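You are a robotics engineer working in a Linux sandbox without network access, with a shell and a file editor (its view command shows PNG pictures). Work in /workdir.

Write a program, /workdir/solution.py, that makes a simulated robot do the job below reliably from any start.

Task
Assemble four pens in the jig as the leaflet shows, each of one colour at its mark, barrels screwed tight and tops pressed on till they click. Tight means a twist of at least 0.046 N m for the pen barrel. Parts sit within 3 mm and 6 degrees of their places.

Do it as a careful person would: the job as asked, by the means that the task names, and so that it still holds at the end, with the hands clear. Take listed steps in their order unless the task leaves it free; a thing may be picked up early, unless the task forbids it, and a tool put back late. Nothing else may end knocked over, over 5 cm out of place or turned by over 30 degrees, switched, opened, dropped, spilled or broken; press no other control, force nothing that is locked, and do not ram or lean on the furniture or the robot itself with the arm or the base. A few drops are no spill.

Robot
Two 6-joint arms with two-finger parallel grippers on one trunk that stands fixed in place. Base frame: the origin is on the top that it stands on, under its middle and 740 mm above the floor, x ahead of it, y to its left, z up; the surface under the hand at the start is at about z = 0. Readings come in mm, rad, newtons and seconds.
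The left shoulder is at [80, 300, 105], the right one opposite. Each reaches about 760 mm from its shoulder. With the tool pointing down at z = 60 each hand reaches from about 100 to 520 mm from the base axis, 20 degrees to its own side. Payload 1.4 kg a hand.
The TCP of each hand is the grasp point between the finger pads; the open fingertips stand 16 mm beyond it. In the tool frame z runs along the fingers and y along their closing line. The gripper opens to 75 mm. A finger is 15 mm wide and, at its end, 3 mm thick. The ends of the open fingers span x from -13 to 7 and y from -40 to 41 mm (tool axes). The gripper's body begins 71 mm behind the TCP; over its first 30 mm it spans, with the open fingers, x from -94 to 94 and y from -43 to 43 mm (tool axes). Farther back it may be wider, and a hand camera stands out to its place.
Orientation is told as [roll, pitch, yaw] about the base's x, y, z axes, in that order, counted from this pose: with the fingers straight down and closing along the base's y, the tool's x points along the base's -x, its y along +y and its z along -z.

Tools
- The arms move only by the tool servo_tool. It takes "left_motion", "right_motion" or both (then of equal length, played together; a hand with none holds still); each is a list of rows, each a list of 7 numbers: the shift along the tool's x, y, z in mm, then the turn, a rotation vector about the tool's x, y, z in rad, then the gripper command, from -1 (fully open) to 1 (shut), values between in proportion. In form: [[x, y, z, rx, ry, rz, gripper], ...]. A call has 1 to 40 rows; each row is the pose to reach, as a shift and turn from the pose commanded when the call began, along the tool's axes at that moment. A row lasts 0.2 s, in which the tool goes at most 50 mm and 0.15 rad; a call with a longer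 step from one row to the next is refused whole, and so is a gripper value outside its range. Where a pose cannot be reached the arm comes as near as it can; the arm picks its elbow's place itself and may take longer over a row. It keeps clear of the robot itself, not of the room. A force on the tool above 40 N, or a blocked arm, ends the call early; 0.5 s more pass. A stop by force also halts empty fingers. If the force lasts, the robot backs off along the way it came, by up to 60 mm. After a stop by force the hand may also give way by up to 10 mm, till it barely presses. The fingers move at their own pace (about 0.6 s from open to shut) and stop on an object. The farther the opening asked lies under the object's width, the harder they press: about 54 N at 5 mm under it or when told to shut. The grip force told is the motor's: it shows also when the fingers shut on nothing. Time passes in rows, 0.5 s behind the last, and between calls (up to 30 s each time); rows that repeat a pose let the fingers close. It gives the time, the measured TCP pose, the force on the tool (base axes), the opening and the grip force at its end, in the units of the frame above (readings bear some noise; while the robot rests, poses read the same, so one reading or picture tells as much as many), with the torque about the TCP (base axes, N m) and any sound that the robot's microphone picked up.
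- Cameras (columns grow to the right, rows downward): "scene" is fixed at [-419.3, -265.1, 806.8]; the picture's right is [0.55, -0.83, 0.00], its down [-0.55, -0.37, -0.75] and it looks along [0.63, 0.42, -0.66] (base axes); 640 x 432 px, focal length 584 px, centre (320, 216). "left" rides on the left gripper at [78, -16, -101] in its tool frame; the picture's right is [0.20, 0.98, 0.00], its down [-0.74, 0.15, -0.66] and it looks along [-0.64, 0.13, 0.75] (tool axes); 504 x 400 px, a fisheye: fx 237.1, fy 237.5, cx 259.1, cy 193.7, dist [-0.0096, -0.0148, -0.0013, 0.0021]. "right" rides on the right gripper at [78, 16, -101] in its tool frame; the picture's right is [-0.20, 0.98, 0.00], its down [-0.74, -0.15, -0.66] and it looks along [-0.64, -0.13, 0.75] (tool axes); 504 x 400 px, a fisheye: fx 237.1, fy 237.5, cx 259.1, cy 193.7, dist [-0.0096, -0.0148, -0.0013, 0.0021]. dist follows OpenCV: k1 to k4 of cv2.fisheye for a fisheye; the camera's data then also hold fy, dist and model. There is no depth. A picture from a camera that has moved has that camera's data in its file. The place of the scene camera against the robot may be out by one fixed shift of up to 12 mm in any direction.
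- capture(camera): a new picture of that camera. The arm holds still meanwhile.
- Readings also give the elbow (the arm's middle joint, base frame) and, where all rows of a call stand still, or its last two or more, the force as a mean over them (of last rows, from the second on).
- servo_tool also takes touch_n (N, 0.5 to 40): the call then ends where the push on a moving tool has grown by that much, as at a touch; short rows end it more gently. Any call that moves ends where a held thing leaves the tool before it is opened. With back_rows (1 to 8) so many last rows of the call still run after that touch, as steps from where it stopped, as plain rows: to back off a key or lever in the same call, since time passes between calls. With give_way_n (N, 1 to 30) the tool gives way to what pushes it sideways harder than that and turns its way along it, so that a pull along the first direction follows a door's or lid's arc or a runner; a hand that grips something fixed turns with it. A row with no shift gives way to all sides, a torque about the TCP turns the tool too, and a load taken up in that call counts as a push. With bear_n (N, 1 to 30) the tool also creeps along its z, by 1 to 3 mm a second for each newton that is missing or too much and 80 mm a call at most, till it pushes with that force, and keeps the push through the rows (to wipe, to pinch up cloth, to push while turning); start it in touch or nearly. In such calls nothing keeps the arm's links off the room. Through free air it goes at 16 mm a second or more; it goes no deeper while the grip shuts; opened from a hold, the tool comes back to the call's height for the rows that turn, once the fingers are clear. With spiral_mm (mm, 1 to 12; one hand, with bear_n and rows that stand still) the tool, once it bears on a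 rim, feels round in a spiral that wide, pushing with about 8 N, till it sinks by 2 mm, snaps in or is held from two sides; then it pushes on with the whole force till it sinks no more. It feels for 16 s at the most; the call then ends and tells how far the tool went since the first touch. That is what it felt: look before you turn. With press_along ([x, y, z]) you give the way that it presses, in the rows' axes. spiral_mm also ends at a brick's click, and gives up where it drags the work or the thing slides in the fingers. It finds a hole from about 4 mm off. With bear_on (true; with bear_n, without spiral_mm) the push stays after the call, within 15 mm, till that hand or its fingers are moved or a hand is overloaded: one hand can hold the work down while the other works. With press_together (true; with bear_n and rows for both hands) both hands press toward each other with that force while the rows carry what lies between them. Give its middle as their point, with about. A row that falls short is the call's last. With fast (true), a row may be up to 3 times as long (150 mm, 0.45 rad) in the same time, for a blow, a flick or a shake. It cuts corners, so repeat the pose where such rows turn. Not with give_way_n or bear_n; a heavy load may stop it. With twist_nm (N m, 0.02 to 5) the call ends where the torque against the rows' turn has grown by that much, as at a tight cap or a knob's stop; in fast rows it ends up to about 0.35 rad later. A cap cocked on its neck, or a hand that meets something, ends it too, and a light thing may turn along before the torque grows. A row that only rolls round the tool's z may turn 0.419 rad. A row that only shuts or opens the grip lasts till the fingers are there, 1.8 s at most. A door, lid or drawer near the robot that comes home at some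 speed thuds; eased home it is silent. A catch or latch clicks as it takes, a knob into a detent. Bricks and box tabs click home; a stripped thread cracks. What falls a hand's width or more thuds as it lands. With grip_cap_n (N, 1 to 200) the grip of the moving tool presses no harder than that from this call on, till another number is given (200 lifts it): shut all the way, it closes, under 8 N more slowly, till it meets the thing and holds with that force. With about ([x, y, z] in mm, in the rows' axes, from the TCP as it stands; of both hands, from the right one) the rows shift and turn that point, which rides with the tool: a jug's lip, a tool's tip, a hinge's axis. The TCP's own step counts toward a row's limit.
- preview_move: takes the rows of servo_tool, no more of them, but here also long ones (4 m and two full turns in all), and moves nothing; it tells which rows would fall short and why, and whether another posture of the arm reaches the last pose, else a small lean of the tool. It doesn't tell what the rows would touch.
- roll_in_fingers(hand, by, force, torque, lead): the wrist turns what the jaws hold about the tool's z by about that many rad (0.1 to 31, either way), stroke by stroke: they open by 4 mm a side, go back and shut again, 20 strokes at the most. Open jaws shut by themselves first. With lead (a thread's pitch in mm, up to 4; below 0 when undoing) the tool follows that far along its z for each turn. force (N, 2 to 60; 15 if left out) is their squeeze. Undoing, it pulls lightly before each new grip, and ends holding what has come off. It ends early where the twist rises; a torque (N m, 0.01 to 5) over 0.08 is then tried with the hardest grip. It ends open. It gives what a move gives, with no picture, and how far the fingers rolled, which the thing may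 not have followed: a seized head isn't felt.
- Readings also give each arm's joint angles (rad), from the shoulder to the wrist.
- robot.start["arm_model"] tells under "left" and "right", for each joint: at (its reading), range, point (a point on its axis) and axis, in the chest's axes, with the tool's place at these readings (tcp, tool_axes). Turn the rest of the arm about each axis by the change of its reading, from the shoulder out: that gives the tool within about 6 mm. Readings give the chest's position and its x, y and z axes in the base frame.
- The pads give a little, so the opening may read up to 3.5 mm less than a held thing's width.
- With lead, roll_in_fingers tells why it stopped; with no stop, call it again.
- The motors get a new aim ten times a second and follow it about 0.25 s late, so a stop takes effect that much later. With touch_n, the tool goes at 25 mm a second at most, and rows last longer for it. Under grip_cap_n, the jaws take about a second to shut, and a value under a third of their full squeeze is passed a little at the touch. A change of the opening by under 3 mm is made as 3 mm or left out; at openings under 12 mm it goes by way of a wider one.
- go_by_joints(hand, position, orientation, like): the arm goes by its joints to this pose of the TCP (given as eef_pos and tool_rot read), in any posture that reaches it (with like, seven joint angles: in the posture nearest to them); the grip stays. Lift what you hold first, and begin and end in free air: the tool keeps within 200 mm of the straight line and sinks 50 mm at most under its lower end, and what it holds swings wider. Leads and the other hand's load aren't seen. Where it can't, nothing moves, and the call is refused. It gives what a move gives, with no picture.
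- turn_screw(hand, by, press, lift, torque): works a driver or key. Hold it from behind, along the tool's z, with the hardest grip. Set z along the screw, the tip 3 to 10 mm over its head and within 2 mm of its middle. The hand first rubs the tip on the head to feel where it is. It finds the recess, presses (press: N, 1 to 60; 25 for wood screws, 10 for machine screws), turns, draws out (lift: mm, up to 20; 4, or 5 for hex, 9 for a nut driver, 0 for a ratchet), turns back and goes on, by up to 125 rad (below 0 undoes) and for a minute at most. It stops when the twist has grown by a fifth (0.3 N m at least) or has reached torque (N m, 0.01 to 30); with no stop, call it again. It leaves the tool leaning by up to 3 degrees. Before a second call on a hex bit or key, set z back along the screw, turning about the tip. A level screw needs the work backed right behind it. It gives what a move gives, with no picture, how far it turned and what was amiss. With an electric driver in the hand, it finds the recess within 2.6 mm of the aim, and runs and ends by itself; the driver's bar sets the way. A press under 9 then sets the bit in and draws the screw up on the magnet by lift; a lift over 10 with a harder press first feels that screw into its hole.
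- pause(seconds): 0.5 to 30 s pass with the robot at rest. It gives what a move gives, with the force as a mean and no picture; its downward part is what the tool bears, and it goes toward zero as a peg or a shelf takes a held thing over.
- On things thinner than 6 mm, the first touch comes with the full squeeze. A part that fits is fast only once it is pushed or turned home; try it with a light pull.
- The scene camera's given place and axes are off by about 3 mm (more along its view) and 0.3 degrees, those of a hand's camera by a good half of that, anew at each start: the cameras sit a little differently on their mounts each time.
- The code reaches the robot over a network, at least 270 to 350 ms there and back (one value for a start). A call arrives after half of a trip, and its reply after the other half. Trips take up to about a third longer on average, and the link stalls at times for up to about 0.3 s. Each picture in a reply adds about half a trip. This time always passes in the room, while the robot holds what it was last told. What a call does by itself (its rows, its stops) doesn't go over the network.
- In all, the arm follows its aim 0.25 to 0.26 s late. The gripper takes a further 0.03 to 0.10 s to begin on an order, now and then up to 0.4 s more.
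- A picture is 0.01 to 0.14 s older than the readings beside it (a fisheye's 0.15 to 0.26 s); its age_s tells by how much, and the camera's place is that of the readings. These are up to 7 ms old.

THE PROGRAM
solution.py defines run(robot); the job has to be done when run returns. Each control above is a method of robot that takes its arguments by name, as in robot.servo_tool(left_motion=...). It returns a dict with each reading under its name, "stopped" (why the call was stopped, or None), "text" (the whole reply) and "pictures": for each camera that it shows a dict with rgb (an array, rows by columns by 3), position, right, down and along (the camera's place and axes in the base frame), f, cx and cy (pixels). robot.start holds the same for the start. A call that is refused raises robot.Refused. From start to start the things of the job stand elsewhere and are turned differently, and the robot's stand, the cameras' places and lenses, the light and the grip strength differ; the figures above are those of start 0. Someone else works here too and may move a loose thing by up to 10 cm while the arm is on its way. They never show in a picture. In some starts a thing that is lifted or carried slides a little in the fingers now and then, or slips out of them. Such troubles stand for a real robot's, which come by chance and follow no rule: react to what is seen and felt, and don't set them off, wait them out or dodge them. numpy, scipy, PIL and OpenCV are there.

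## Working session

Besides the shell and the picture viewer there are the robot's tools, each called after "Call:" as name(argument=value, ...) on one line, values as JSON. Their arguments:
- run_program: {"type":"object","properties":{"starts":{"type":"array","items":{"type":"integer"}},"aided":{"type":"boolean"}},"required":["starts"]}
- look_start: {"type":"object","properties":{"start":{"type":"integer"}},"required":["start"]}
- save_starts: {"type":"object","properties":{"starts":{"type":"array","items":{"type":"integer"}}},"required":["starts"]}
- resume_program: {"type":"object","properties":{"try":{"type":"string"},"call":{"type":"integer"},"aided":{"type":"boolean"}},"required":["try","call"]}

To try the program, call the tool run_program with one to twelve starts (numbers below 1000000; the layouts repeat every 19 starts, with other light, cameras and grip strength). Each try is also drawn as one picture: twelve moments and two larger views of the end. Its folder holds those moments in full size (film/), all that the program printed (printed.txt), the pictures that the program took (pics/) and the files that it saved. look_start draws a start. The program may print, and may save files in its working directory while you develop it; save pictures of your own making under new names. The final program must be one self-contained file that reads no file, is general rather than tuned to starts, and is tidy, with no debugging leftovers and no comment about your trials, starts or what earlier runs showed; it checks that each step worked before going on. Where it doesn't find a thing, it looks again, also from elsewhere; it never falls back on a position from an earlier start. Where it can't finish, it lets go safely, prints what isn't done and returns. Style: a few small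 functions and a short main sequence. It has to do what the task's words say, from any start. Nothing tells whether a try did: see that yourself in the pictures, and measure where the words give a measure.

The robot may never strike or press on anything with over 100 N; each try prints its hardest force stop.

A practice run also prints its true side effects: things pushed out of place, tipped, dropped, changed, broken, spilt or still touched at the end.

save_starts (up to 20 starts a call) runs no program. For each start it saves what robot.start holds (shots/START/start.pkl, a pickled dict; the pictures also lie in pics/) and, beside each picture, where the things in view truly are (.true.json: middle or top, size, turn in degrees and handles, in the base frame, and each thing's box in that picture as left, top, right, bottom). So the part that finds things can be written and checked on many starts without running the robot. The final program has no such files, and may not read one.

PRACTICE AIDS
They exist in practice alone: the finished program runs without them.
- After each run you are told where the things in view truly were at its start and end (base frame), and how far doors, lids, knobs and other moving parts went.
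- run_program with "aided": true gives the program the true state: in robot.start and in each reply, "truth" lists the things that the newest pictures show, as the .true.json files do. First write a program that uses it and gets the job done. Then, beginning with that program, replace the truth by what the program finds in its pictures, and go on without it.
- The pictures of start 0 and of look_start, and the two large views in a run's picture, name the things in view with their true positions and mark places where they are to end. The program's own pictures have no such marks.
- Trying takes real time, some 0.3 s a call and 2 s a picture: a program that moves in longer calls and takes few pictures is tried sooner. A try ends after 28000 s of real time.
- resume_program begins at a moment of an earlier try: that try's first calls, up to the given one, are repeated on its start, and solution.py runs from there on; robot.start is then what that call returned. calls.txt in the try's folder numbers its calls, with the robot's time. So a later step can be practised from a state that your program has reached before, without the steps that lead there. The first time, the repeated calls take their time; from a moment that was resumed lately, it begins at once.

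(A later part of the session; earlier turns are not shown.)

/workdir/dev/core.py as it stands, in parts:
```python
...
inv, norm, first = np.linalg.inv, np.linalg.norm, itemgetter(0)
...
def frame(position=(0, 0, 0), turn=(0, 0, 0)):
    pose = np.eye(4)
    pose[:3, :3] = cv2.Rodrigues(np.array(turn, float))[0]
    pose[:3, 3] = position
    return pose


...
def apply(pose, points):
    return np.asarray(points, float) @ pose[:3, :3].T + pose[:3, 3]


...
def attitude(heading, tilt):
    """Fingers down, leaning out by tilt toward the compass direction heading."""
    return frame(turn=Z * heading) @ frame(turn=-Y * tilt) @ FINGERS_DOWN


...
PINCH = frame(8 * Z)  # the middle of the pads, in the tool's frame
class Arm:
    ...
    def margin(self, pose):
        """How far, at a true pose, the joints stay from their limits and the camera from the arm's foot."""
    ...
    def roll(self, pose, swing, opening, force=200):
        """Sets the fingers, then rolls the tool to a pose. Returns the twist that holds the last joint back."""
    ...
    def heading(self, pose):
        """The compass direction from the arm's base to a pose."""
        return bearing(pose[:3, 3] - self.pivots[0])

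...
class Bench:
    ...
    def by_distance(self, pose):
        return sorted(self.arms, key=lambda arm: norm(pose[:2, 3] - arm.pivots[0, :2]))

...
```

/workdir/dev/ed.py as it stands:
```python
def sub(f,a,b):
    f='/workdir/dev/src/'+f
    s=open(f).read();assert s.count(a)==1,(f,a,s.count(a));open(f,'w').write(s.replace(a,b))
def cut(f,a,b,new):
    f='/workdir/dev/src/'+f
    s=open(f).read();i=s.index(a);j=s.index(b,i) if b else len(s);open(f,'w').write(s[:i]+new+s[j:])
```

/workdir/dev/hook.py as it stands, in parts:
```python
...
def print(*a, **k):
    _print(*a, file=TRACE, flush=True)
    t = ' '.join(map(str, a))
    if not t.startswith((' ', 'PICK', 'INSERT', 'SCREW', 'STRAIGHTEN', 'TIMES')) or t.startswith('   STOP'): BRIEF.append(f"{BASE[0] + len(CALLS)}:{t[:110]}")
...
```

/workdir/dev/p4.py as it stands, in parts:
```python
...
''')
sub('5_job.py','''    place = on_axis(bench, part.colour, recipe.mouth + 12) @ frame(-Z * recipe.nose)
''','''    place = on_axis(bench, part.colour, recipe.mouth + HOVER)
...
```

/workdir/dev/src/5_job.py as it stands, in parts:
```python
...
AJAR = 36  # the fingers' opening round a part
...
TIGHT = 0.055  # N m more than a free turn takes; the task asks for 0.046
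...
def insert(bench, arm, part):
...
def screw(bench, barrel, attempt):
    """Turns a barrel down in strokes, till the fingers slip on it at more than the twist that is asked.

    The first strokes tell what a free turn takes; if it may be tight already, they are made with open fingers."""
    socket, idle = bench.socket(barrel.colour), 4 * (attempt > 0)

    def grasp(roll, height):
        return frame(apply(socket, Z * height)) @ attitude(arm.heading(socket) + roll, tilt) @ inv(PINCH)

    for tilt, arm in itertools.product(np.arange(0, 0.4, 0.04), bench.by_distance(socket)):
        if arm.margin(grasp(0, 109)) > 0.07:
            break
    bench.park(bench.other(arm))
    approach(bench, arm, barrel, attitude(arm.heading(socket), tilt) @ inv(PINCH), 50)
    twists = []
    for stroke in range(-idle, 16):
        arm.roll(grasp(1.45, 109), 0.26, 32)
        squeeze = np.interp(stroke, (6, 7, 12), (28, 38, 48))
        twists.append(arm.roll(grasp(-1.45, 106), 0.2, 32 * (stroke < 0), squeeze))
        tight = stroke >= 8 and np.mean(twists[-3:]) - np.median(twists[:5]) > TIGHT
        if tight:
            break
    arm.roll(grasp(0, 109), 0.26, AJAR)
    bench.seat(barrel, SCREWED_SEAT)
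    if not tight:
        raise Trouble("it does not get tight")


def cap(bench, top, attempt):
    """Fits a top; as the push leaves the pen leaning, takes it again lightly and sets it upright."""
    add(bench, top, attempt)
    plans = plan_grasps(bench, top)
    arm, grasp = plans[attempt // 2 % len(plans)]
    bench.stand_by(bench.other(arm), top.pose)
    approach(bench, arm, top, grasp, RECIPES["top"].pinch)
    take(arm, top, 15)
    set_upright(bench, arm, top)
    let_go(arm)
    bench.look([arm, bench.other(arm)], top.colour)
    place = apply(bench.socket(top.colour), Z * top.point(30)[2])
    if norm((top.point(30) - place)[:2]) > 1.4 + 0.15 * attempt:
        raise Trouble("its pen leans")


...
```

View /workdir/runs/021_start100/film.png

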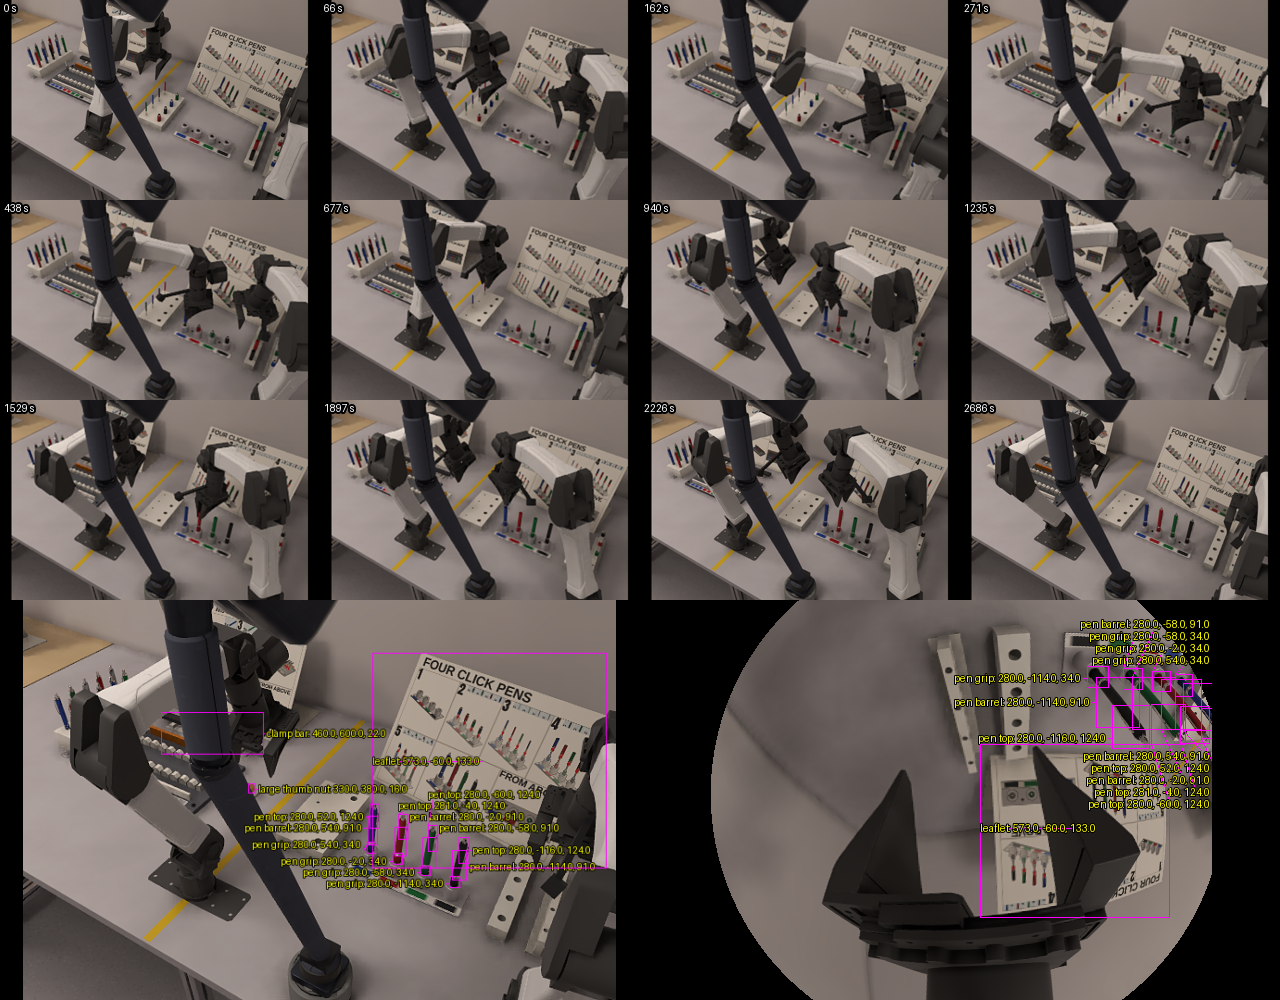

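```bash
cd /workdir && awk '/SCREW/{f=1} /PICK blue top/{f=0} f' runs/021_start108/trace.txt | grep -v "roll 32" | cut -c1-200 | sed 's/np.float64//'
```

```text
SCREW blue barrel call 409 robot None real 1324
  look 96 call 415 sup 91/1125 miss [-0.78 -0.13 24.89] foot 59.0 lean [0. 0.] off [12. 10. -3. 20. 56. 33.] sock [0.38 0.4 ]
    settle [ 0.11 -0.56  0.83] [-0.84 -4.05 -0.37 -1.68 -3.13  0.51]
  look 97 call 418 sup 92/1101 miss [ 0.54 -0.01 -8.32] foot 59.0 lean [0. 0.] off [10.  8. -1. 18. 57. 32.] sock [0.24 0.5 ]
    roll 0 ((28.0),) -0.103 [-0.34 -0.26  3.01] [  2.  -7.  -6.   8.  -0. -10.] 12.8 25.8
    roll 0 ((28.0),) -0.117 [-1.05 -1.02  3.89] [  1. -15.  -5.   6.  -8. -12.] 12.8 24.0
    roll 0 ((28.0),) -0.138 [-0.06  0.37  3.18] [ -1. -14.  -1.   4.  -1. -14.] 12.5 24.3
    roll 0 ((28.0),) -0.117 [-0.95 -1.42  2.99] [  1. -11.  -4.   4.  -9. -12.] 12.5 26.4
    roll 0 ((28.0),) -0.129 [-0.43  0.55  4.79] [  2. -18.  -4.   9.   2. -13.] 12.8 27.4
    roll 0 ((28.0),) -0.172 [-0.75  0.08  4.32] [ -0. -20.  -2.   7.  -5. -17.] 12.8 24.9
    roll 0 ((28.0),) -0.114 [-0.18  0.38  3.45] [ -3. -12.  -5.   8.  -4. -11.] 12.5 24.9
    roll 0 ((38.0),) -0.045 [-0.57 -0.03  3.25] [ -0. -13.  -3.   5.  -4.  -5.] 12.5 31.8
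    roll 0 ((40.0),) -0.066 [-0.18 -0.03  3.25] [-2. -9. -6.  7. -5. -7.] 12.5 31.1
    roll 0 ((42.0),) -0.094 [-0.2   0.29  3.81] [ -5. -14.  -5.   7.  -8.  -9.] 12.3 38.7
    roll 0 ((44.0),) -0.053 [-0.29 -0.22  3.72] [ -3. -11.  -7.   7.  -7.  -5.] 12.3 38.6
    roll 0 ((46.0),) -0.098 [-0.22  0.3   3.68] [ -7. -14.  -5.   6. -10. -10.] 12.3 40.7
    roll 0 ((48.0),) -0.046 [-0.77 -0.13  4.01] [  0. -19.  -2.   4.  -4.  -5.] 12.3 41.2
    roll 0 ((48.0),) -0.03 [-0.1  -0.53  3.81] [ -5.  -6. -12.  10.  -9.  -3.] 12.1 45.9
    roll 36 () -0.164 [-2.33  1.24  1.76] [ -6. -12.   4.   6.  -7.  16.] 36.3 0.1
SCREW red barrel call 447 robot 1356.9 real 1440
  look 98 call 453 sup 82/929 miss [ 0.33  0.64 24.63] foot 59.0 lean [0.   0.01] off [10. 10. -0. 17. 59. 35.] sock [0.36 0.76]
    settle [0.31 1.85 1.01] [-5.19 -4.41  1.07  3.71 -1.04 -5.7 ]
  look 99 call 456 sup 87/860 miss [-0.6  -1.4  -8.05] foot 59.0 lean [-0.    0.01] off [11.  9. -0. 16. 60. 33.] sock [0.15 0.87]
    settle [0.29 0.13 0.22] [-1.09 -2.18  1.14 -1.66  0.23  0.37]
  look 100 call 459 sup 86/868 miss [-0.13 -0.78 -8.79] foot 59.0 lean [-0.    0.01] off [ 9. 12. -2. 20. 60. 32.] sock [0.14 0.84]
    settle [ 0.23 -0.02  0.12] [ 0.01  3.91 -4.29  3.99  0.1  -3.43]
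  look 101 call 462 sup 88/862 miss [ 0.26  0.3  -9.13] foot 59.0 lean [0.   0.01] off [11. 11. -0. 17. 60. 31.] sock [0.2  0.84]
    roll 0 ((28.0),) -0.12 [ 0.2  -0.52  2.36] [  2. -13.   3.  -4.   2. -12.] 12.8 25.2
    roll 0 ((28.0),) -0.163 [-0.11 -0.99  3.87] [ -2.  -9.  -8.   7.  -8. -16.] 12.8 26.0
    roll 0 ((28.0),) -0.156 [ 0.69 -0.41  3.34] [ -1. -10.  -4.   3.  -0. -16.] 12.8 23.8
    roll 0 ((28.0),) -0.141 [ 0.   -0.81  3.23] [  1.  -9.  -5.   5.  -3. -14.] 12.5 24.0
    roll 0 ((28.0),) -0.141 [0.59 0.08 3.86] [ -2.  -8.  -8.   9.  -1. -14.] 12.5 25.1
    roll 0 ((28.0),) -0.171 [ 0.49 -0.41  2.84] [ -0. -10.  -2.   2.  -1. -17.] 12.8 24.6
    roll 0 ((28.0),) -0.036 [-0.12  0.09  3.02] [ -0. -15.   2.  -2.  -1.  -4.] 12.5 25.2
    roll 0 ((38.0),) -0.024 [-0.39 -0.73  3.44] [  3. -11.  -3.   2.   0.  -2.] 12.5 31.0
    roll 0 ((40.0),) -0.063 [-0.31 -0.31  4.4 ] [ -0. -15.  -4.   4.  -3.  -6.] 12.5 31.5
    roll 36 () -0.217 [-1.71 -0.61  1.42] [  2. -15.   9.  -8.  -1.  22.] 36.5 0.0
SCREW green barrel call 481 robot 1486.3 real 1532
  look 102 call 487 sup 75/861 miss [-0.99  1.52 26.96] foot 59.0 lean [-0.   -0.01] off [14. 10.  1. 17. 64. 35.] sock [ 0.26 -0.11]
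    settle [-0.54 -0.39 -0.81] [ 2.14  0.41  2.73 -2.84 -0.26 -0.92]
  look 103 call 490 sup 85/783 miss [  0.26  -0.48 -10.37] foot 59.0 lean [-0. -0.] off [10. 11.  1. 17. 63. 32.] sock [0.21 0.12]
    settle [ 0.13 -0.23  0.83] [ 0.51  1.71 -5.43  4.4   0.96  0.4 ]
  look 104 call 493 sup 86/787 miss [ 0.01 -0.29 -7.97] foot 59.0 lean [-0. -0.] off [ 8. 11.  1. 17. 60. 29.] sock [0.38 0.11]
    roll 0 ((28.0),) -0.072 [ 0.63 -1.05  3.2 ] [ 1. -5. -6.  3.  2. -7.] 12.8 26.3
    roll 0 ((28.0),) -0.121 [1.1  0.08 1.8 ] [ -2.  -8.   3.  -3.   2. -12.] 12.5 24.5
    roll 0 ((28.0),) -0.098 [ 0.71 -0.52  2.17] [ -1.  -7.  -1.  -1.  -1. -10.] 12.8 26.1
    roll 0 ((28.0),) -0.094 [ 1.   -0.01  2.17] [-3. -8. -0. -1. -1. -9.] 12.5 24.1
    roll 0 ((28.0),) -0.141 [ 1.01 -0.22  3.75] [ -4.  -8.  -6.   6.  -3. -14.] 12.5 24.4
    roll 0 ((28.0),) -0.114 [1.5  0.16 4.  ] [ -3.  -8.  -6.   6.   2. -11.] 12.8 25.3
    roll 0 ((28.0),) -0.054 [1.09 0.47 4.86] [-5. -9. -9.  9. -3. -5.] 12.8 27.2
    roll 0 ((38.0),) -0.037 [ 0.8  -0.04  4.85] [ -3.  -9. -10.   8.  -2.  -4.] 12.5 35.3
    roll 0 ((40.0),) -0.035 [0.7  0.17 4.75] [ -3. -11.  -7.   6.  -2.  -3.] 12.5 32.7
    roll 36 () -0.144 [1.11 0.25 4.43] [ -6. -11.  -5.   3.  -1.  14.] 35.6 0.1
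SCREW black barrel call 512 robot 1608.3 real 1609
  look 105 call 518 sup 78/1159 miss [ 2.67  2.46 24.23] foot 59.0 lean [ 0. -0.] off [ 13.   9.  -3.  -4.  10. -39.] sock [ 0.43 -0.45]
    settle [-0.59 -0.15  0.13] [ 0.38  3.62 -4.71  6.46 -1.2   2.39]
  look 106 call 521 sup 78/1047 miss [-0.46  0.2  -9.2 ] foot 59.0 lean [0. 0.] off [ 10.  11.  -5.  -3.   8. -41.] sock [ 0.64 -0.19]
    roll 0 ((28.0),) -0.134 [0.2  0.77 0.05] [ 2. -1.  1. -2.  2. 13.] 12.5 23.8
    roll 0 ((28.0),) -0.117 [0.11 0.47 0.56] [ 1. -6.  5. -5.  1. 12.] 12.5 27.8
    roll 0 ((28.0),) -0.115 [ 0.5   0.66 -0.35] [ 1.  4. -4.  3.  2. 11.] 12.8 26.0
    roll 0 ((28.0),) -0.117 [ 0.49  0.96 -0.95] [-0.  7. -5.  3. -1. 12.] 13.0 24.8
    roll 0 ((28.0),) -0.112 [0.2  0.67 0.35] [ 0. -1. -0. -1.  0. 11.] 12.5 27.4
    roll 0 ((28.0),) -0.126 [ 0.1   0.67 -0.14] [ 2.  0. -0. -0.  2. 13.] 12.5 28.0
    roll 0 ((28.0),) -0.05 [0.33 0.08 2.26] [ 0. -7. -1.  0.  2.  5.] 12.5 27.1
    roll 0 ((38.0),) 0.018 [0.53 0.16 1.06] [ 0. -2. -2. -0.  3. -2.] 12.5 33.6
    roll 0 ((40.0),) 0.0 [0.43 0.27 1.65] [ 0. -3. -3.  1.  1. -0.] 12.5 32.5
    roll 36 () -0.185 [0.03 0.95 4.25] [  5. -13.  -1.  -3.   2. -19.] 35.4 0.1
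```

```bash
cd /workdir/dev && grep -il crack ../runs/*/trace.txt ../runs/*/printed.txt; cat > /tmp/e.py <<'E'
import sys; sys.path.insert(0,'/workdir/dev')
from ed import *
sub('5_job.py','''        tight = stroke >= 8 and np.mean(twists[-3:]) - np.median(twists[:5]) > TIGHT
''','''        spare = np.interp(stroke, (8, 13), (0.03, 0))
        tight = stroke >= 8 and np.mean(twists[-3:]) - np.median(twists[:5]) > TIGHT + spare
''')
sub('5_job.py','> 1.4 + 0.15 * attempt:','> 1.6 + 0.15 * attempt:')
E
python3 /tmp/e.py; cat > hard.py <<'E'
# experiment: after the usual screwing, three more strokes with the hardest grip, noting the barrel's true yaw
_screw = screw
def screw(bench, barrel, attempt):
    _screw(bench, barrel, attempt)
    socket = bench.socket(barrel.colour)
    def grasp(roll, height):
        return frame(apply(socket, Z * height)) @ attitude(arm.heading(socket) + roll, tilt) @ inv(PINCH)
    for tilt, arm in itertools.product(np.arange(0, 0.4, 0.04), bench.by_distance(socket)):
        if arm.margin(grasp(0, 109)) > 0.07: break
    def yaws():
        T = arm.robot.capture(camera='scene').get('truth') or []
        T += arm.robot.capture(camera=arm.side).get('truth') or []
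        return {t['name'][4:]: t['yaw'] for t in T if t['name'] in ('pen barrel', 'pen grip') and abs(t['centre'][1] - socket[1, 3]) < 20 and abs(t['centre'][0] - socket[0, 3]) < 25}
    out = [yaws()]
    for k in range(3):
        arm.roll(grasp(1.45, 109), 0.26, 32)
        out.append((round(arm.roll(grasp(-1.45, 106), 0.2, 0, 200), 3), arm.reply[arm.side + '_gripper_force']))
    arm.roll(grasp(0, 109), 0.26, AJAR)
    print('  HARD', barrel, arm.side, out, yaws())
E
python3 build.py hook.py hard.py
```

```text
(no output)
```

Call:
run_program(starts=[108,114,140,143,146,151,155,162], aided=true)

```text
start 108: the program ran to its end; ended at 2708 s after 856 calls; force stops 1, the hardest at 40 N; side effects: none; picture: runs/022_start108/film.png
truly, at the start (base frame, mm): pen grip middle [305.0, 255.0, 33.0], turned -90.0 degrees; ink refill middle [254.0, 314.0, 52.0], turned -90.0 degrees; pen grip middle [205.0, 255.0, 33.0], turned -80.0 degrees; ink refill middle [354.0, 314.0, 52.0], turned -90.0 degrees; pen grip middle [355.0, 255.0, 33.0], turned -70.0 degrees; ink refill middle [204.0, 314.0, 52.0], turned -90.0 degrees; pen grip middle [255.0, 255.0, 33.0], turned -60.0 degrees; ink refill middle [304.0, 314.0, 52.0], turned -90.0 degrees; pen barrel middle [355.0, -110.0, 38.0], turned -90.0 degrees; pen top middle [205.0, -182.0, 42.0], turned -90.0 degrees; pen barrel middle [255.0, -110.0, 38.0], turned -90.0 degrees; pen top middle [305.0, -182.0, 42.0], turned -90.0 degrees; pen barrel middle [305.0, -110.0, 38.0], turned -90.0 degrees; pen top middle [255.0, -182.0, 42.0], turned -90.0 degrees; pen barrel middle [205.0, -110.0, 38.0], turned -90.0 degrees; pen top middle [355.0, -182.0, 42.0], turned -90.0 degrees
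truly, at the end (base frame, mm): pen grip middle [230.0, 154.0, 34.0], turned -88.0 degrees; pen grip middle [230.0, 98.0, 34.0], turned -90.0 degrees; pen grip middle [230.0, 42.0, 34.0], turned -90.0 degrees; pen grip middle [230.0, -14.0, 34.0], turned -88.0 degrees; pen barrel middle [230.0, 154.0, 91.0], turned -96.0 degrees; pen top middle [230.0, 152.0, 124.0], turned -90.0 degrees; pen barrel middle [230.0, 98.0, 91.0], turned -107.0 degrees; pen top middle [230.0, 96.0, 124.0], turned -90.0 degrees; pen barrel middle [230.0, 42.0, 91.0], turned -55.0 degrees; pen top middle [230.0, 40.0, 124.0], turned -91.0 degrees; pen barrel middle [230.0, -14.0, 91.0], turned -79.0 degrees; pen top middle [230.0, -16.0, 124.0], turned -91.0 degrees; large thumb nut middle [220.0, 480.0, 16.0], turned 90.0 degrees; large thumb nut middle [280.0, 480.0, 16.0], turned 90.0 degrees; leaflet middle [525.0, 137.0, 133.0], turned -93.0 degrees
110:   STOP servo_tool stopped in row 14 (left hand): the force on the tool passed its limit at 40 N (the readings; 110:red grip: the left arm did not get through: stopped in row 14 (left hand): the force on the tool passed its li; 856:All four pens are assembled. | real 1922

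start 114: the program ran to its end; ended at 2407 s after 800 calls; force stops 0; side effects: none; picture: runs/022_start114/film.png
truly, at the start (base frame, mm): pen grip middle [305.0, 205.0, 33.0], turned -90.0 degrees; ink refill middle [254.0, 264.0, 52.0], turned -90.0 degrees; pen grip middle [205.0, 205.0, 33.0], turned -80.0 degrees; ink refill middle [354.0, 264.0, 52.0], turned -90.0 degrees; pen grip middle [355.0, 205.0, 33.0], turned -70.0 degrees; pen grip middle [255.0, 205.0, 33.0], turned -60.0 degrees; ink refill middle [304.0, 264.0, 52.0], turned -90.0 degrees; pen barrel middle [355.0, -160.0, 38.0], turned -90.0 degrees; pen top middle [205.0, -232.0, 42.0], turned -90.0 degrees; pen barrel middle [255.0, -160.0, 38.0], turned -90.0 degrees; pen top middle [305.0, -232.0, 42.0], turned -90.0 degrees; pen barrel middle [305.0, -160.0, 38.0], turned -90.0 degrees; pen top middle [255.0, -232.0, 42.0], turned -90.0 degrees; pen barrel middle [205.0, -160.0, 38.0], turned -90.0 degrees; pen top middle [355.0, -232.0, 42.0], turned -90.0 degrees; large thumb nut middle [280.0, 430.0, 16.0], turned 90.0 degrees
truly, at the end (base frame, mm): pen grip middle [230.0, 104.0, 34.0], turned -149.0 degrees; pen grip middle [230.0, 48.0, 34.0], turned -90.0 degrees; pen grip middle [230.0, -8.0, 34.0], turned -89.0 degrees; pen grip middle [230.0, -64.0, 34.0], turned -88.0 degrees; pen barrel middle [230.0, 104.0, 91.0], turned -53.0 degrees; pen top middle [230.0, 102.0, 124.0], turned -91.0 degrees; pen barrel middle [230.0, 48.0, 91.0], turned -68.0 degrees; pen top middle [230.0, 46.0, 124.0], turned -91.0 degrees; pen barrel middle [230.0, -8.0, 91.0], turned -82.0 degrees; pen top middle [230.0, -10.0, 124.0], turned -91.0 degrees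; pen barrel middle [230.0, -64.0, 91.0], turned -76.0 degrees; pen top middle [230.0, -66.0, 124.0], turned -90.0 degrees; large thumb nut middle [220.0, 430.0, 16.0], turned 90.0 degrees; large thumb nut middle [280.0, 430.0, 16.0], turned 90.0 degrees; leaflet middle [544.0, -29.0, 133.0], turned -99.0 degrees; clamp bar middle [410.0, 650.0, 22.0], turned -90.0 degrees
800:All four pens are assembled. | real 1833

start 140: the program ran to its end; ended at 2364 s after 783 calls; force stops 0; side effects: none; picture: runs/022_start140/film.png
truly, at the start (base frame, mm): pen grip middle [305.0, 205.0, 33.0], turned -90.0 degrees; ink refill middle [254.0, 264.0, 52.0], turned -90.0 degrees; pen grip middle [205.0, 205.0, 33.0], turned -80.0 degrees; ink refill middle [354.0, 264.0, 52.0], turned -90.0 degrees; pen grip middle [355.0, 205.0, 33.0], turned -70.0 degrees; ink refill middle [204.0, 264.0, 52.0], turned -90.0 degrees; pen grip middle [255.0, 205.0, 33.0], turned -60.0 degrees; ink refill middle [304.0, 264.0, 52.0], turned -90.0 degrees; pen barrel middle [355.0, -160.0, 38.0], turned -90.0 degrees; pen top middle [205.0, -232.0, 42.0], turned -90.0 degrees; pen barrel middle [255.0, -160.0, 38.0], turned -90.0 degrees; pen top middle [305.0, -232.0, 42.0], turned -90.0 degrees; pen barrel middle [305.0, -160.0, 38.0], turned -90.0 degrees; pen top middle [255.0, -232.0, 42.0], turned -90.0 degrees; pen barrel middle [205.0, -160.0, 38.0], turned -90.0 degrees; pen top middle [355.0, -232.0, 42.0], turned -90.0 degrees
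truly, at the end (base frame, mm): pen grip middle [230.0, 104.0, 34.0], turned -90.0 degrees; pen grip middle [230.0, 48.0, 34.0], turned -30.0 degrees; pen grip middle [230.0, -8.0, 34.0], turned -89.0 degrees; pen grip middle [230.0, -64.0, 34.0], turned -89.0 degrees; pen barrel middle [230.0, 104.0, 91.0], turned -54.0 degrees; pen top middle [230.0, 102.0, 124.0], turned -91.0 degrees; pen barrel middle [230.0, 48.0, 91.0], turned -67.0 degrees; pen top middle [230.0, 46.0, 124.0], turned -91.0 degrees; pen barrel middle [230.0, -8.0, 91.0], turned -81.0 degrees; pen top middle [230.0, -10.0, 124.0], turned -91.0 degrees; pen barrel middle [230.0, -64.0, 91.0], turned -88.0 degrees; pen top middle [230.0, -66.0, 124.0], turned -91.0 degrees; large thumb nut middle [220.0, 430.0, 16.0], turned 90.0 degrees; large thumb nut middle [280.0, 430.0, 16.0], turned 90.0 degrees; leaflet middle [538.0, 14.0, 133.0], turned -82.0 degrees; clamp bar middle [410.0, 650.0, 22.0], turned -90.0 degrees
783:All four pens are assembled. | real 1801

start 143: the program ran to its end; ended at 2575 s after 824 calls; force stops 0; side effects: none; picture: runs/022_start143/film.png
truly, at the start (base frame, mm): pen grip middle [255.0, 205.0, 33.0], turned -90.0 degrees; ink refill middle [204.0, 264.0, 52.0], turned -90.0 degrees; pen grip middle [155.0, 205.0, 33.0], turned -80.0 degrees; ink refill middle [304.0, 264.0, 52.0], turned -90.0 degrees; pen grip middle [305.0, 205.0, 33.0], turned -70.0 degrees; ink refill middle [154.0, 264.0, 52.0], turned -90.0 degrees; pen grip middle [205.0, 205.0, 33.0], turned -60.0 degrees; ink refill middle [254.0, 264.0, 52.0], turned -90.0 degrees; pen barrel middle [305.0, -160.0, 38.0], turned -90.0 degrees; pen top middle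 [155.0, -232.0, 42.0], turned -90.0 degrees; pen barrel middle [205.0, -160.0, 38.0], turned -90.0 degrees; pen top middle [255.0, -232.0, 42.0], turned -90.0 degrees; pen barrel middle [255.0, -160.0, 38.0], turned -90.0 degrees; pen top middle [205.0, -232.0, 42.0], turned -90.0 degrees; pen barrel middle [155.0, -160.0, 38.0], turned -90.0 degrees; pen top middle [305.0, -232.0, 42.0], turned -90.0 degrees
truly, at the end (base frame, mm): pen grip middle [180.0, 104.0, 34.0], turned -89.0 degrees; pen grip middle [180.0, 48.0, 34.0], turned -30.0 degrees; pen grip middle [180.0, -8.0, 34.0], turned -90.0 degrees; pen grip middle [180.0, -64.0, 34.0], turned -29.0 degrees; pen barrel middle [180.0, 104.0, 91.0], turned -47.0 degrees; pen top middle [180.0, 102.0, 124.0], turned -89.0 degrees; pen barrel middle [180.0, 48.0, 91.0], turned -61.0 degrees; pen top middle [180.0, 46.0, 124.0], turned -91.0 degrees; pen barrel middle [180.0, -8.0, 91.0], turned -65.0 degrees; pen top middle [180.0, -10.0, 124.0], turned -91.0 degrees; pen barrel middle [180.0, -64.0, 91.0], turned -60.0 degrees; pen top middle [180.0, -66.0, 124.0], turned -91.0 degrees; large thumb nut middle [230.0, 430.0, 16.0], turned 90.0 degrees; large thumb nut middle [170.0, 430.0, 16.0], turned 90.0 degrees; leaflet middle [482.0, 7.0, 133.0], turned -93.0 degrees; clamp bar middle [360.0, 650.0, 22.0], turned -90.0 degrees
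824:All four pens are assembled. | real 1931

start 146: the program ran to its end; ended at 2515 s after 814 calls; force stops 0; side effects: none; picture: runs/022_start146/film.png
truly, at the start (base frame, mm): pen grip middle [305.0, 255.0, 33.0], turned -90.0 degrees; ink refill middle [254.0, 314.0, 52.0], turned -90.0 degrees; pen grip middle [205.0, 255.0, 33.0], turned -80.0 degrees; ink refill middle [354.0, 314.0, 52.0], turned -90.0 degrees; pen grip middle [355.0, 255.0, 33.0], turned -70.0 degrees; ink refill middle [204.0, 314.0, 52.0], turned -90.0 degrees; pen grip middle [255.0, 255.0, 33.0], turned -60.0 degrees; ink refill middle [304.0, 314.0, 52.0], turned -90.0 degrees; pen barrel middle [355.0, -110.0, 38.0], turned -90.0 degrees; pen top middle [205.0, -182.0, 42.0], turned -90.0 degrees; pen barrel middle [255.0, -110.0, 38.0], turned -90.0 degrees; pen top middle [305.0, -182.0, 42.0], turned -90.0 degrees; pen barrel middle [305.0, -110.0, 38.0], turned -90.0 degrees; pen top middle [255.0, -182.0, 42.0], turned -90.0 degrees; pen barrel middle [205.0, -110.0, 38.0], turned -90.0 degrees; pen top middle [355.0, -182.0, 42.0], turned -90.0 degrees
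truly, at the end (base frame, mm): pen grip middle [230.0, 154.0, 34.0], turned -89.0 degrees; pen grip middle [230.0, 98.0, 34.0], turned -30.0 degrees; pen grip middle [230.0, 42.0, 34.0], turned -90.0 degrees; pen grip middle [230.0, -14.0, 34.0], turned -90.0 degrees; pen barrel middle [230.0, 154.0, 91.0], turned -88.0 degrees; pen top middle [230.0, 152.0, 124.0], turned -89.0 degrees; pen barrel middle [230.0, 98.0, 91.0], turned -101.0 degrees; pen top middle [231.0, 97.0, 124.0], turned -91.0 degrees; pen barrel middle [230.0, 42.0, 91.0], turned -66.0 degrees; pen top middle [230.0, 40.0, 124.0], turned -91.0 degrees; pen barrel middle [230.0, -14.0, 91.0], turned -64.0 degrees; pen top middle [230.0, -16.0, 124.0], turned -90.0 degrees; large thumb nut middle [220.0, 480.0, 16.0], turned 90.0 degrees; large thumb nut middle [280.0, 480.0, 16.0], turned 90.0 degrees; leaflet middle [525.0, 137.0, 133.0], turned -93.0 degrees
814:All four pens are assembled. | real 1834

start 151: the program ran to its end; ended at 2586 s after 853 calls; force stops 0; side effects: none; picture: runs/022_start151/film.png
truly, at the start (base frame, mm): pen grip middle [305.0, 205.0, 33.0], turned -90.0 degrees; ink refill middle [254.0, 264.0, 52.0], turned -90.0 degrees; pen grip middle [205.0, 205.0, 33.0], turned -80.0 degrees; ink refill middle [354.0, 264.0, 52.0], turned -90.0 degrees; pen grip middle [355.0, 205.0, 33.0], turned -70.0 degrees; ink refill middle [204.0, 264.0, 52.0], turned -90.0 degrees; pen grip middle [255.0, 205.0, 33.0], turned -60.0 degrees; ink refill middle [304.0, 264.0, 52.0], turned -90.0 degrees; pen barrel middle [355.0, -160.0, 38.0], turned -90.0 degrees; pen top middle [205.0, -232.0, 42.0], turned -90.0 degrees; pen barrel middle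 [255.0, -160.0, 38.0], turned -90.0 degrees; pen top middle [305.0, -232.0, 42.0], turned -90.0 degrees; pen barrel middle [305.0, -160.0, 38.0], turned -90.0 degrees; pen top middle [255.0, -232.0, 42.0], turned -90.0 degrees; pen barrel middle [205.0, -160.0, 38.0], turned -90.0 degrees; pen top middle [355.0, -232.0, 42.0], turned -90.0 degrees
truly, at the end (base frame, mm): pen grip middle [230.0, 104.0, 34.0], turned -150.0 degrees; pen grip middle [230.0, 48.0, 34.0], turned -30.0 degrees; pen grip middle [230.0, -8.0, 34.0], turned -89.0 degrees; pen grip middle [230.0, -64.0, 34.0], turned -88.0 degrees; pen barrel middle [230.0, 104.0, 91.0], turned -53.0 degrees; pen top middle [230.0, 102.0, 124.0], turned -91.0 degrees; pen barrel middle [230.0, 48.0, 91.0], turned -72.0 degrees; pen top middle [230.0, 46.0, 124.0], turned -91.0 degrees; pen barrel middle [230.0, -8.0, 91.0], turned -79.0 degrees; pen top middle [230.0, -10.0, 124.0], turned -91.0 degrees; pen barrel middle [230.0, -64.0, 91.0], turned -72.0 degrees; pen top middle [230.0, -66.0, 124.0], turned -90.0 degrees; large thumb nut middle [280.0, 430.0, 16.0], turned 90.0 degrees; large thumb nut middle [220.0, 430.0, 16.0], turned 90.0 degrees; leaflet middle [562.0, -34.0, 133.0], turned -90.0 degrees; clamp bar middle [410.0, 650.0, 22.0], turned -90.0 degrees
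853:All four pens are assembled. | real 1880

start 155: the program ran to its end; ended at 2608 s after 836 calls; force stops 0; side effects: none; picture: runs/022_start155/film.png
truly, at the start (base frame, mm): pen grip middle [255.0, 205.0, 33.0], turned -90.0 degrees; ink refill middle [204.0, 264.0, 52.0], turned -90.0 degrees; pen grip middle [155.0, 205.0, 33.0], turned -80.0 degrees; ink refill middle [304.0, 264.0, 52.0], turned -90.0 degrees; pen grip middle [305.0, 205.0, 33.0], turned -70.0 degrees; ink refill middle [154.0, 264.0, 52.0], turned -90.0 degrees; pen grip middle [205.0, 205.0, 33.0], turned -60.0 degrees; ink refill middle [254.0, 264.0, 52.0], turned -90.0 degrees; pen barrel middle [305.0, -160.0, 38.0], turned -90.0 degrees; pen top middle [155.0, -232.0, 42.0], turned -90.0 degrees; pen barrel middle [205.0, -160.0, 38.0], turned -90.0 degrees; pen top middle [255.0, -232.0, 42.0], turned -90.0 degrees; pen barrel middle [255.0, -160.0, 38.0], turned -90.0 degrees; pen top middle [205.0, -232.0, 42.0], turned -90.0 degrees; pen barrel middle [155.0, -160.0, 38.0], turned -90.0 degrees; pen top middle [305.0, -232.0, 42.0], turned -90.0 degrees
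truly, at the end (base frame, mm): pen grip middle [180.0, 104.0, 34.0], turned -90.0 degrees; pen grip middle [180.0, 48.0, 34.0], turned -30.0 degrees; pen grip middle [180.0, -8.0, 34.0], turned -89.0 degrees; pen grip middle [180.0, -64.0, 34.0], turned -28.0 degrees; pen barrel middle [180.0, 104.0, 91.0], turned -57.0 degrees; pen top middle [180.0, 102.0, 124.0], turned -90.0 degrees; pen barrel middle [180.0, 48.0, 91.0], turned -59.0 degrees; pen top middle [180.0, 46.0, 124.0], turned -90.0 degrees; pen barrel middle [180.0, -8.0, 91.0], turned -73.0 degrees; pen top middle [180.0, -10.0, 124.0], turned -94.0 degrees; pen barrel middle [180.0, -64.0, 91.0], turned -72.0 degrees; pen top middle [180.0, -66.0, 124.0], turned -91.0 degrees; large thumb nut middle [230.0, 430.0, 16.0], turned 90.0 degrees; large thumb nut middle [170.0, 430.0, 16.0], turned 90.0 degrees; leaflet middle [491.0, -51.0, 133.0], turned -87.0 degrees; clamp bar middle [360.0, 650.0, 22.0], turned -90.0 degrees
836:All four pens are assembled. | real 1886

start 162: the program ran to its end; ended at 2347 s after 772 calls; force stops 1, the hardest at 40 N; side effects: none; picture: runs/022_start162/film.png
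truly, at the start (base frame, mm): pen grip middle [255.0, 205.0, 33.0], turned -90.0 degrees; pen grip middle [155.0, 205.0, 33.0], turned -80.0 degrees; ink refill middle [304.0, 264.0, 52.0], turned -90.0 degrees; pen grip middle [305.0, 205.0, 33.0], turned -70.0 degrees; ink refill middle [154.0, 264.0, 52.0], turned -90.0 degrees; ink refill middle [254.0, 264.0, 52.0], turned -90.0 degrees; pen barrel middle [305.0, -160.0, 38.0], turned -90.0 degrees; pen top middle [155.0, -232.0, 42.0], turned -90.0 degrees; pen barrel middle [205.0, -160.0, 38.0], turned -90.0 degrees; pen top middle [255.0, -232.0, 42.0], turned -90.0 degrees; pen barrel middle [255.0, -160.0, 38.0], turned -90.0 degrees; pen top middle [205.0, -232.0, 42.0], turned -90.0 degrees; pen barrel middle [155.0, -160.0, 38.0], turned -90.0 degrees; pen top middle [305.0, -232.0, 42.0], turned -90.0 degrees; large thumb nut middle [230.0, 430.0, 16.0], turned 90.0 degrees; leaflet middle [482.0, 7.0, 133.0], turned -93.0 degrees
truly, at the end (base frame, mm): pen grip middle [180.0, 104.0, 34.0], turned -91.0 degrees; pen grip middle [180.0, 48.0, 34.0], turned -29.0 degrees; pen grip middle [180.0, -8.0, 34.0], turned -90.0 degrees; pen grip middle [180.0, -64.0, 34.0], turned -28.0 degrees; pen barrel middle [180.0, 104.0, 91.0], turned -59.0 degrees; pen top middle [180.0, 102.0, 124.0], turned -90.0 degrees; pen barrel middle [180.0, 48.0, 91.0], turned -63.0 degrees; pen top middle [180.0, 46.0, 124.0], turned -92.0 degrees; pen barrel middle [180.0, -8.0, 91.0], turned -53.0 degrees; pen top middle [180.0, -10.0, 124.0], turned -91.0 degrees; pen barrel middle [180.0, -64.0, 91.0], turned -78.0 degrees; pen top middle [180.0, -66.0, 124.0], turned -91.0 degrees; large thumb nut middle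 [230.0, 430.0, 16.0], turned 90.0 degrees; leaflet middle [482.0, 7.0, 133.0], turned -93.0 degrees; clamp bar middle [360.0, 650.0, 22.0], turned -90.0 degrees
564:   STOP servo_tool stopped in row 5 (left hand): the force on the tool passed its limit at 40 N (the readings ; 564:blue top: the left arm did not get through: stopped in row 5 (left hand): the force on the tool passed its lim; 772:All four pens are assembled. | real 1738
```

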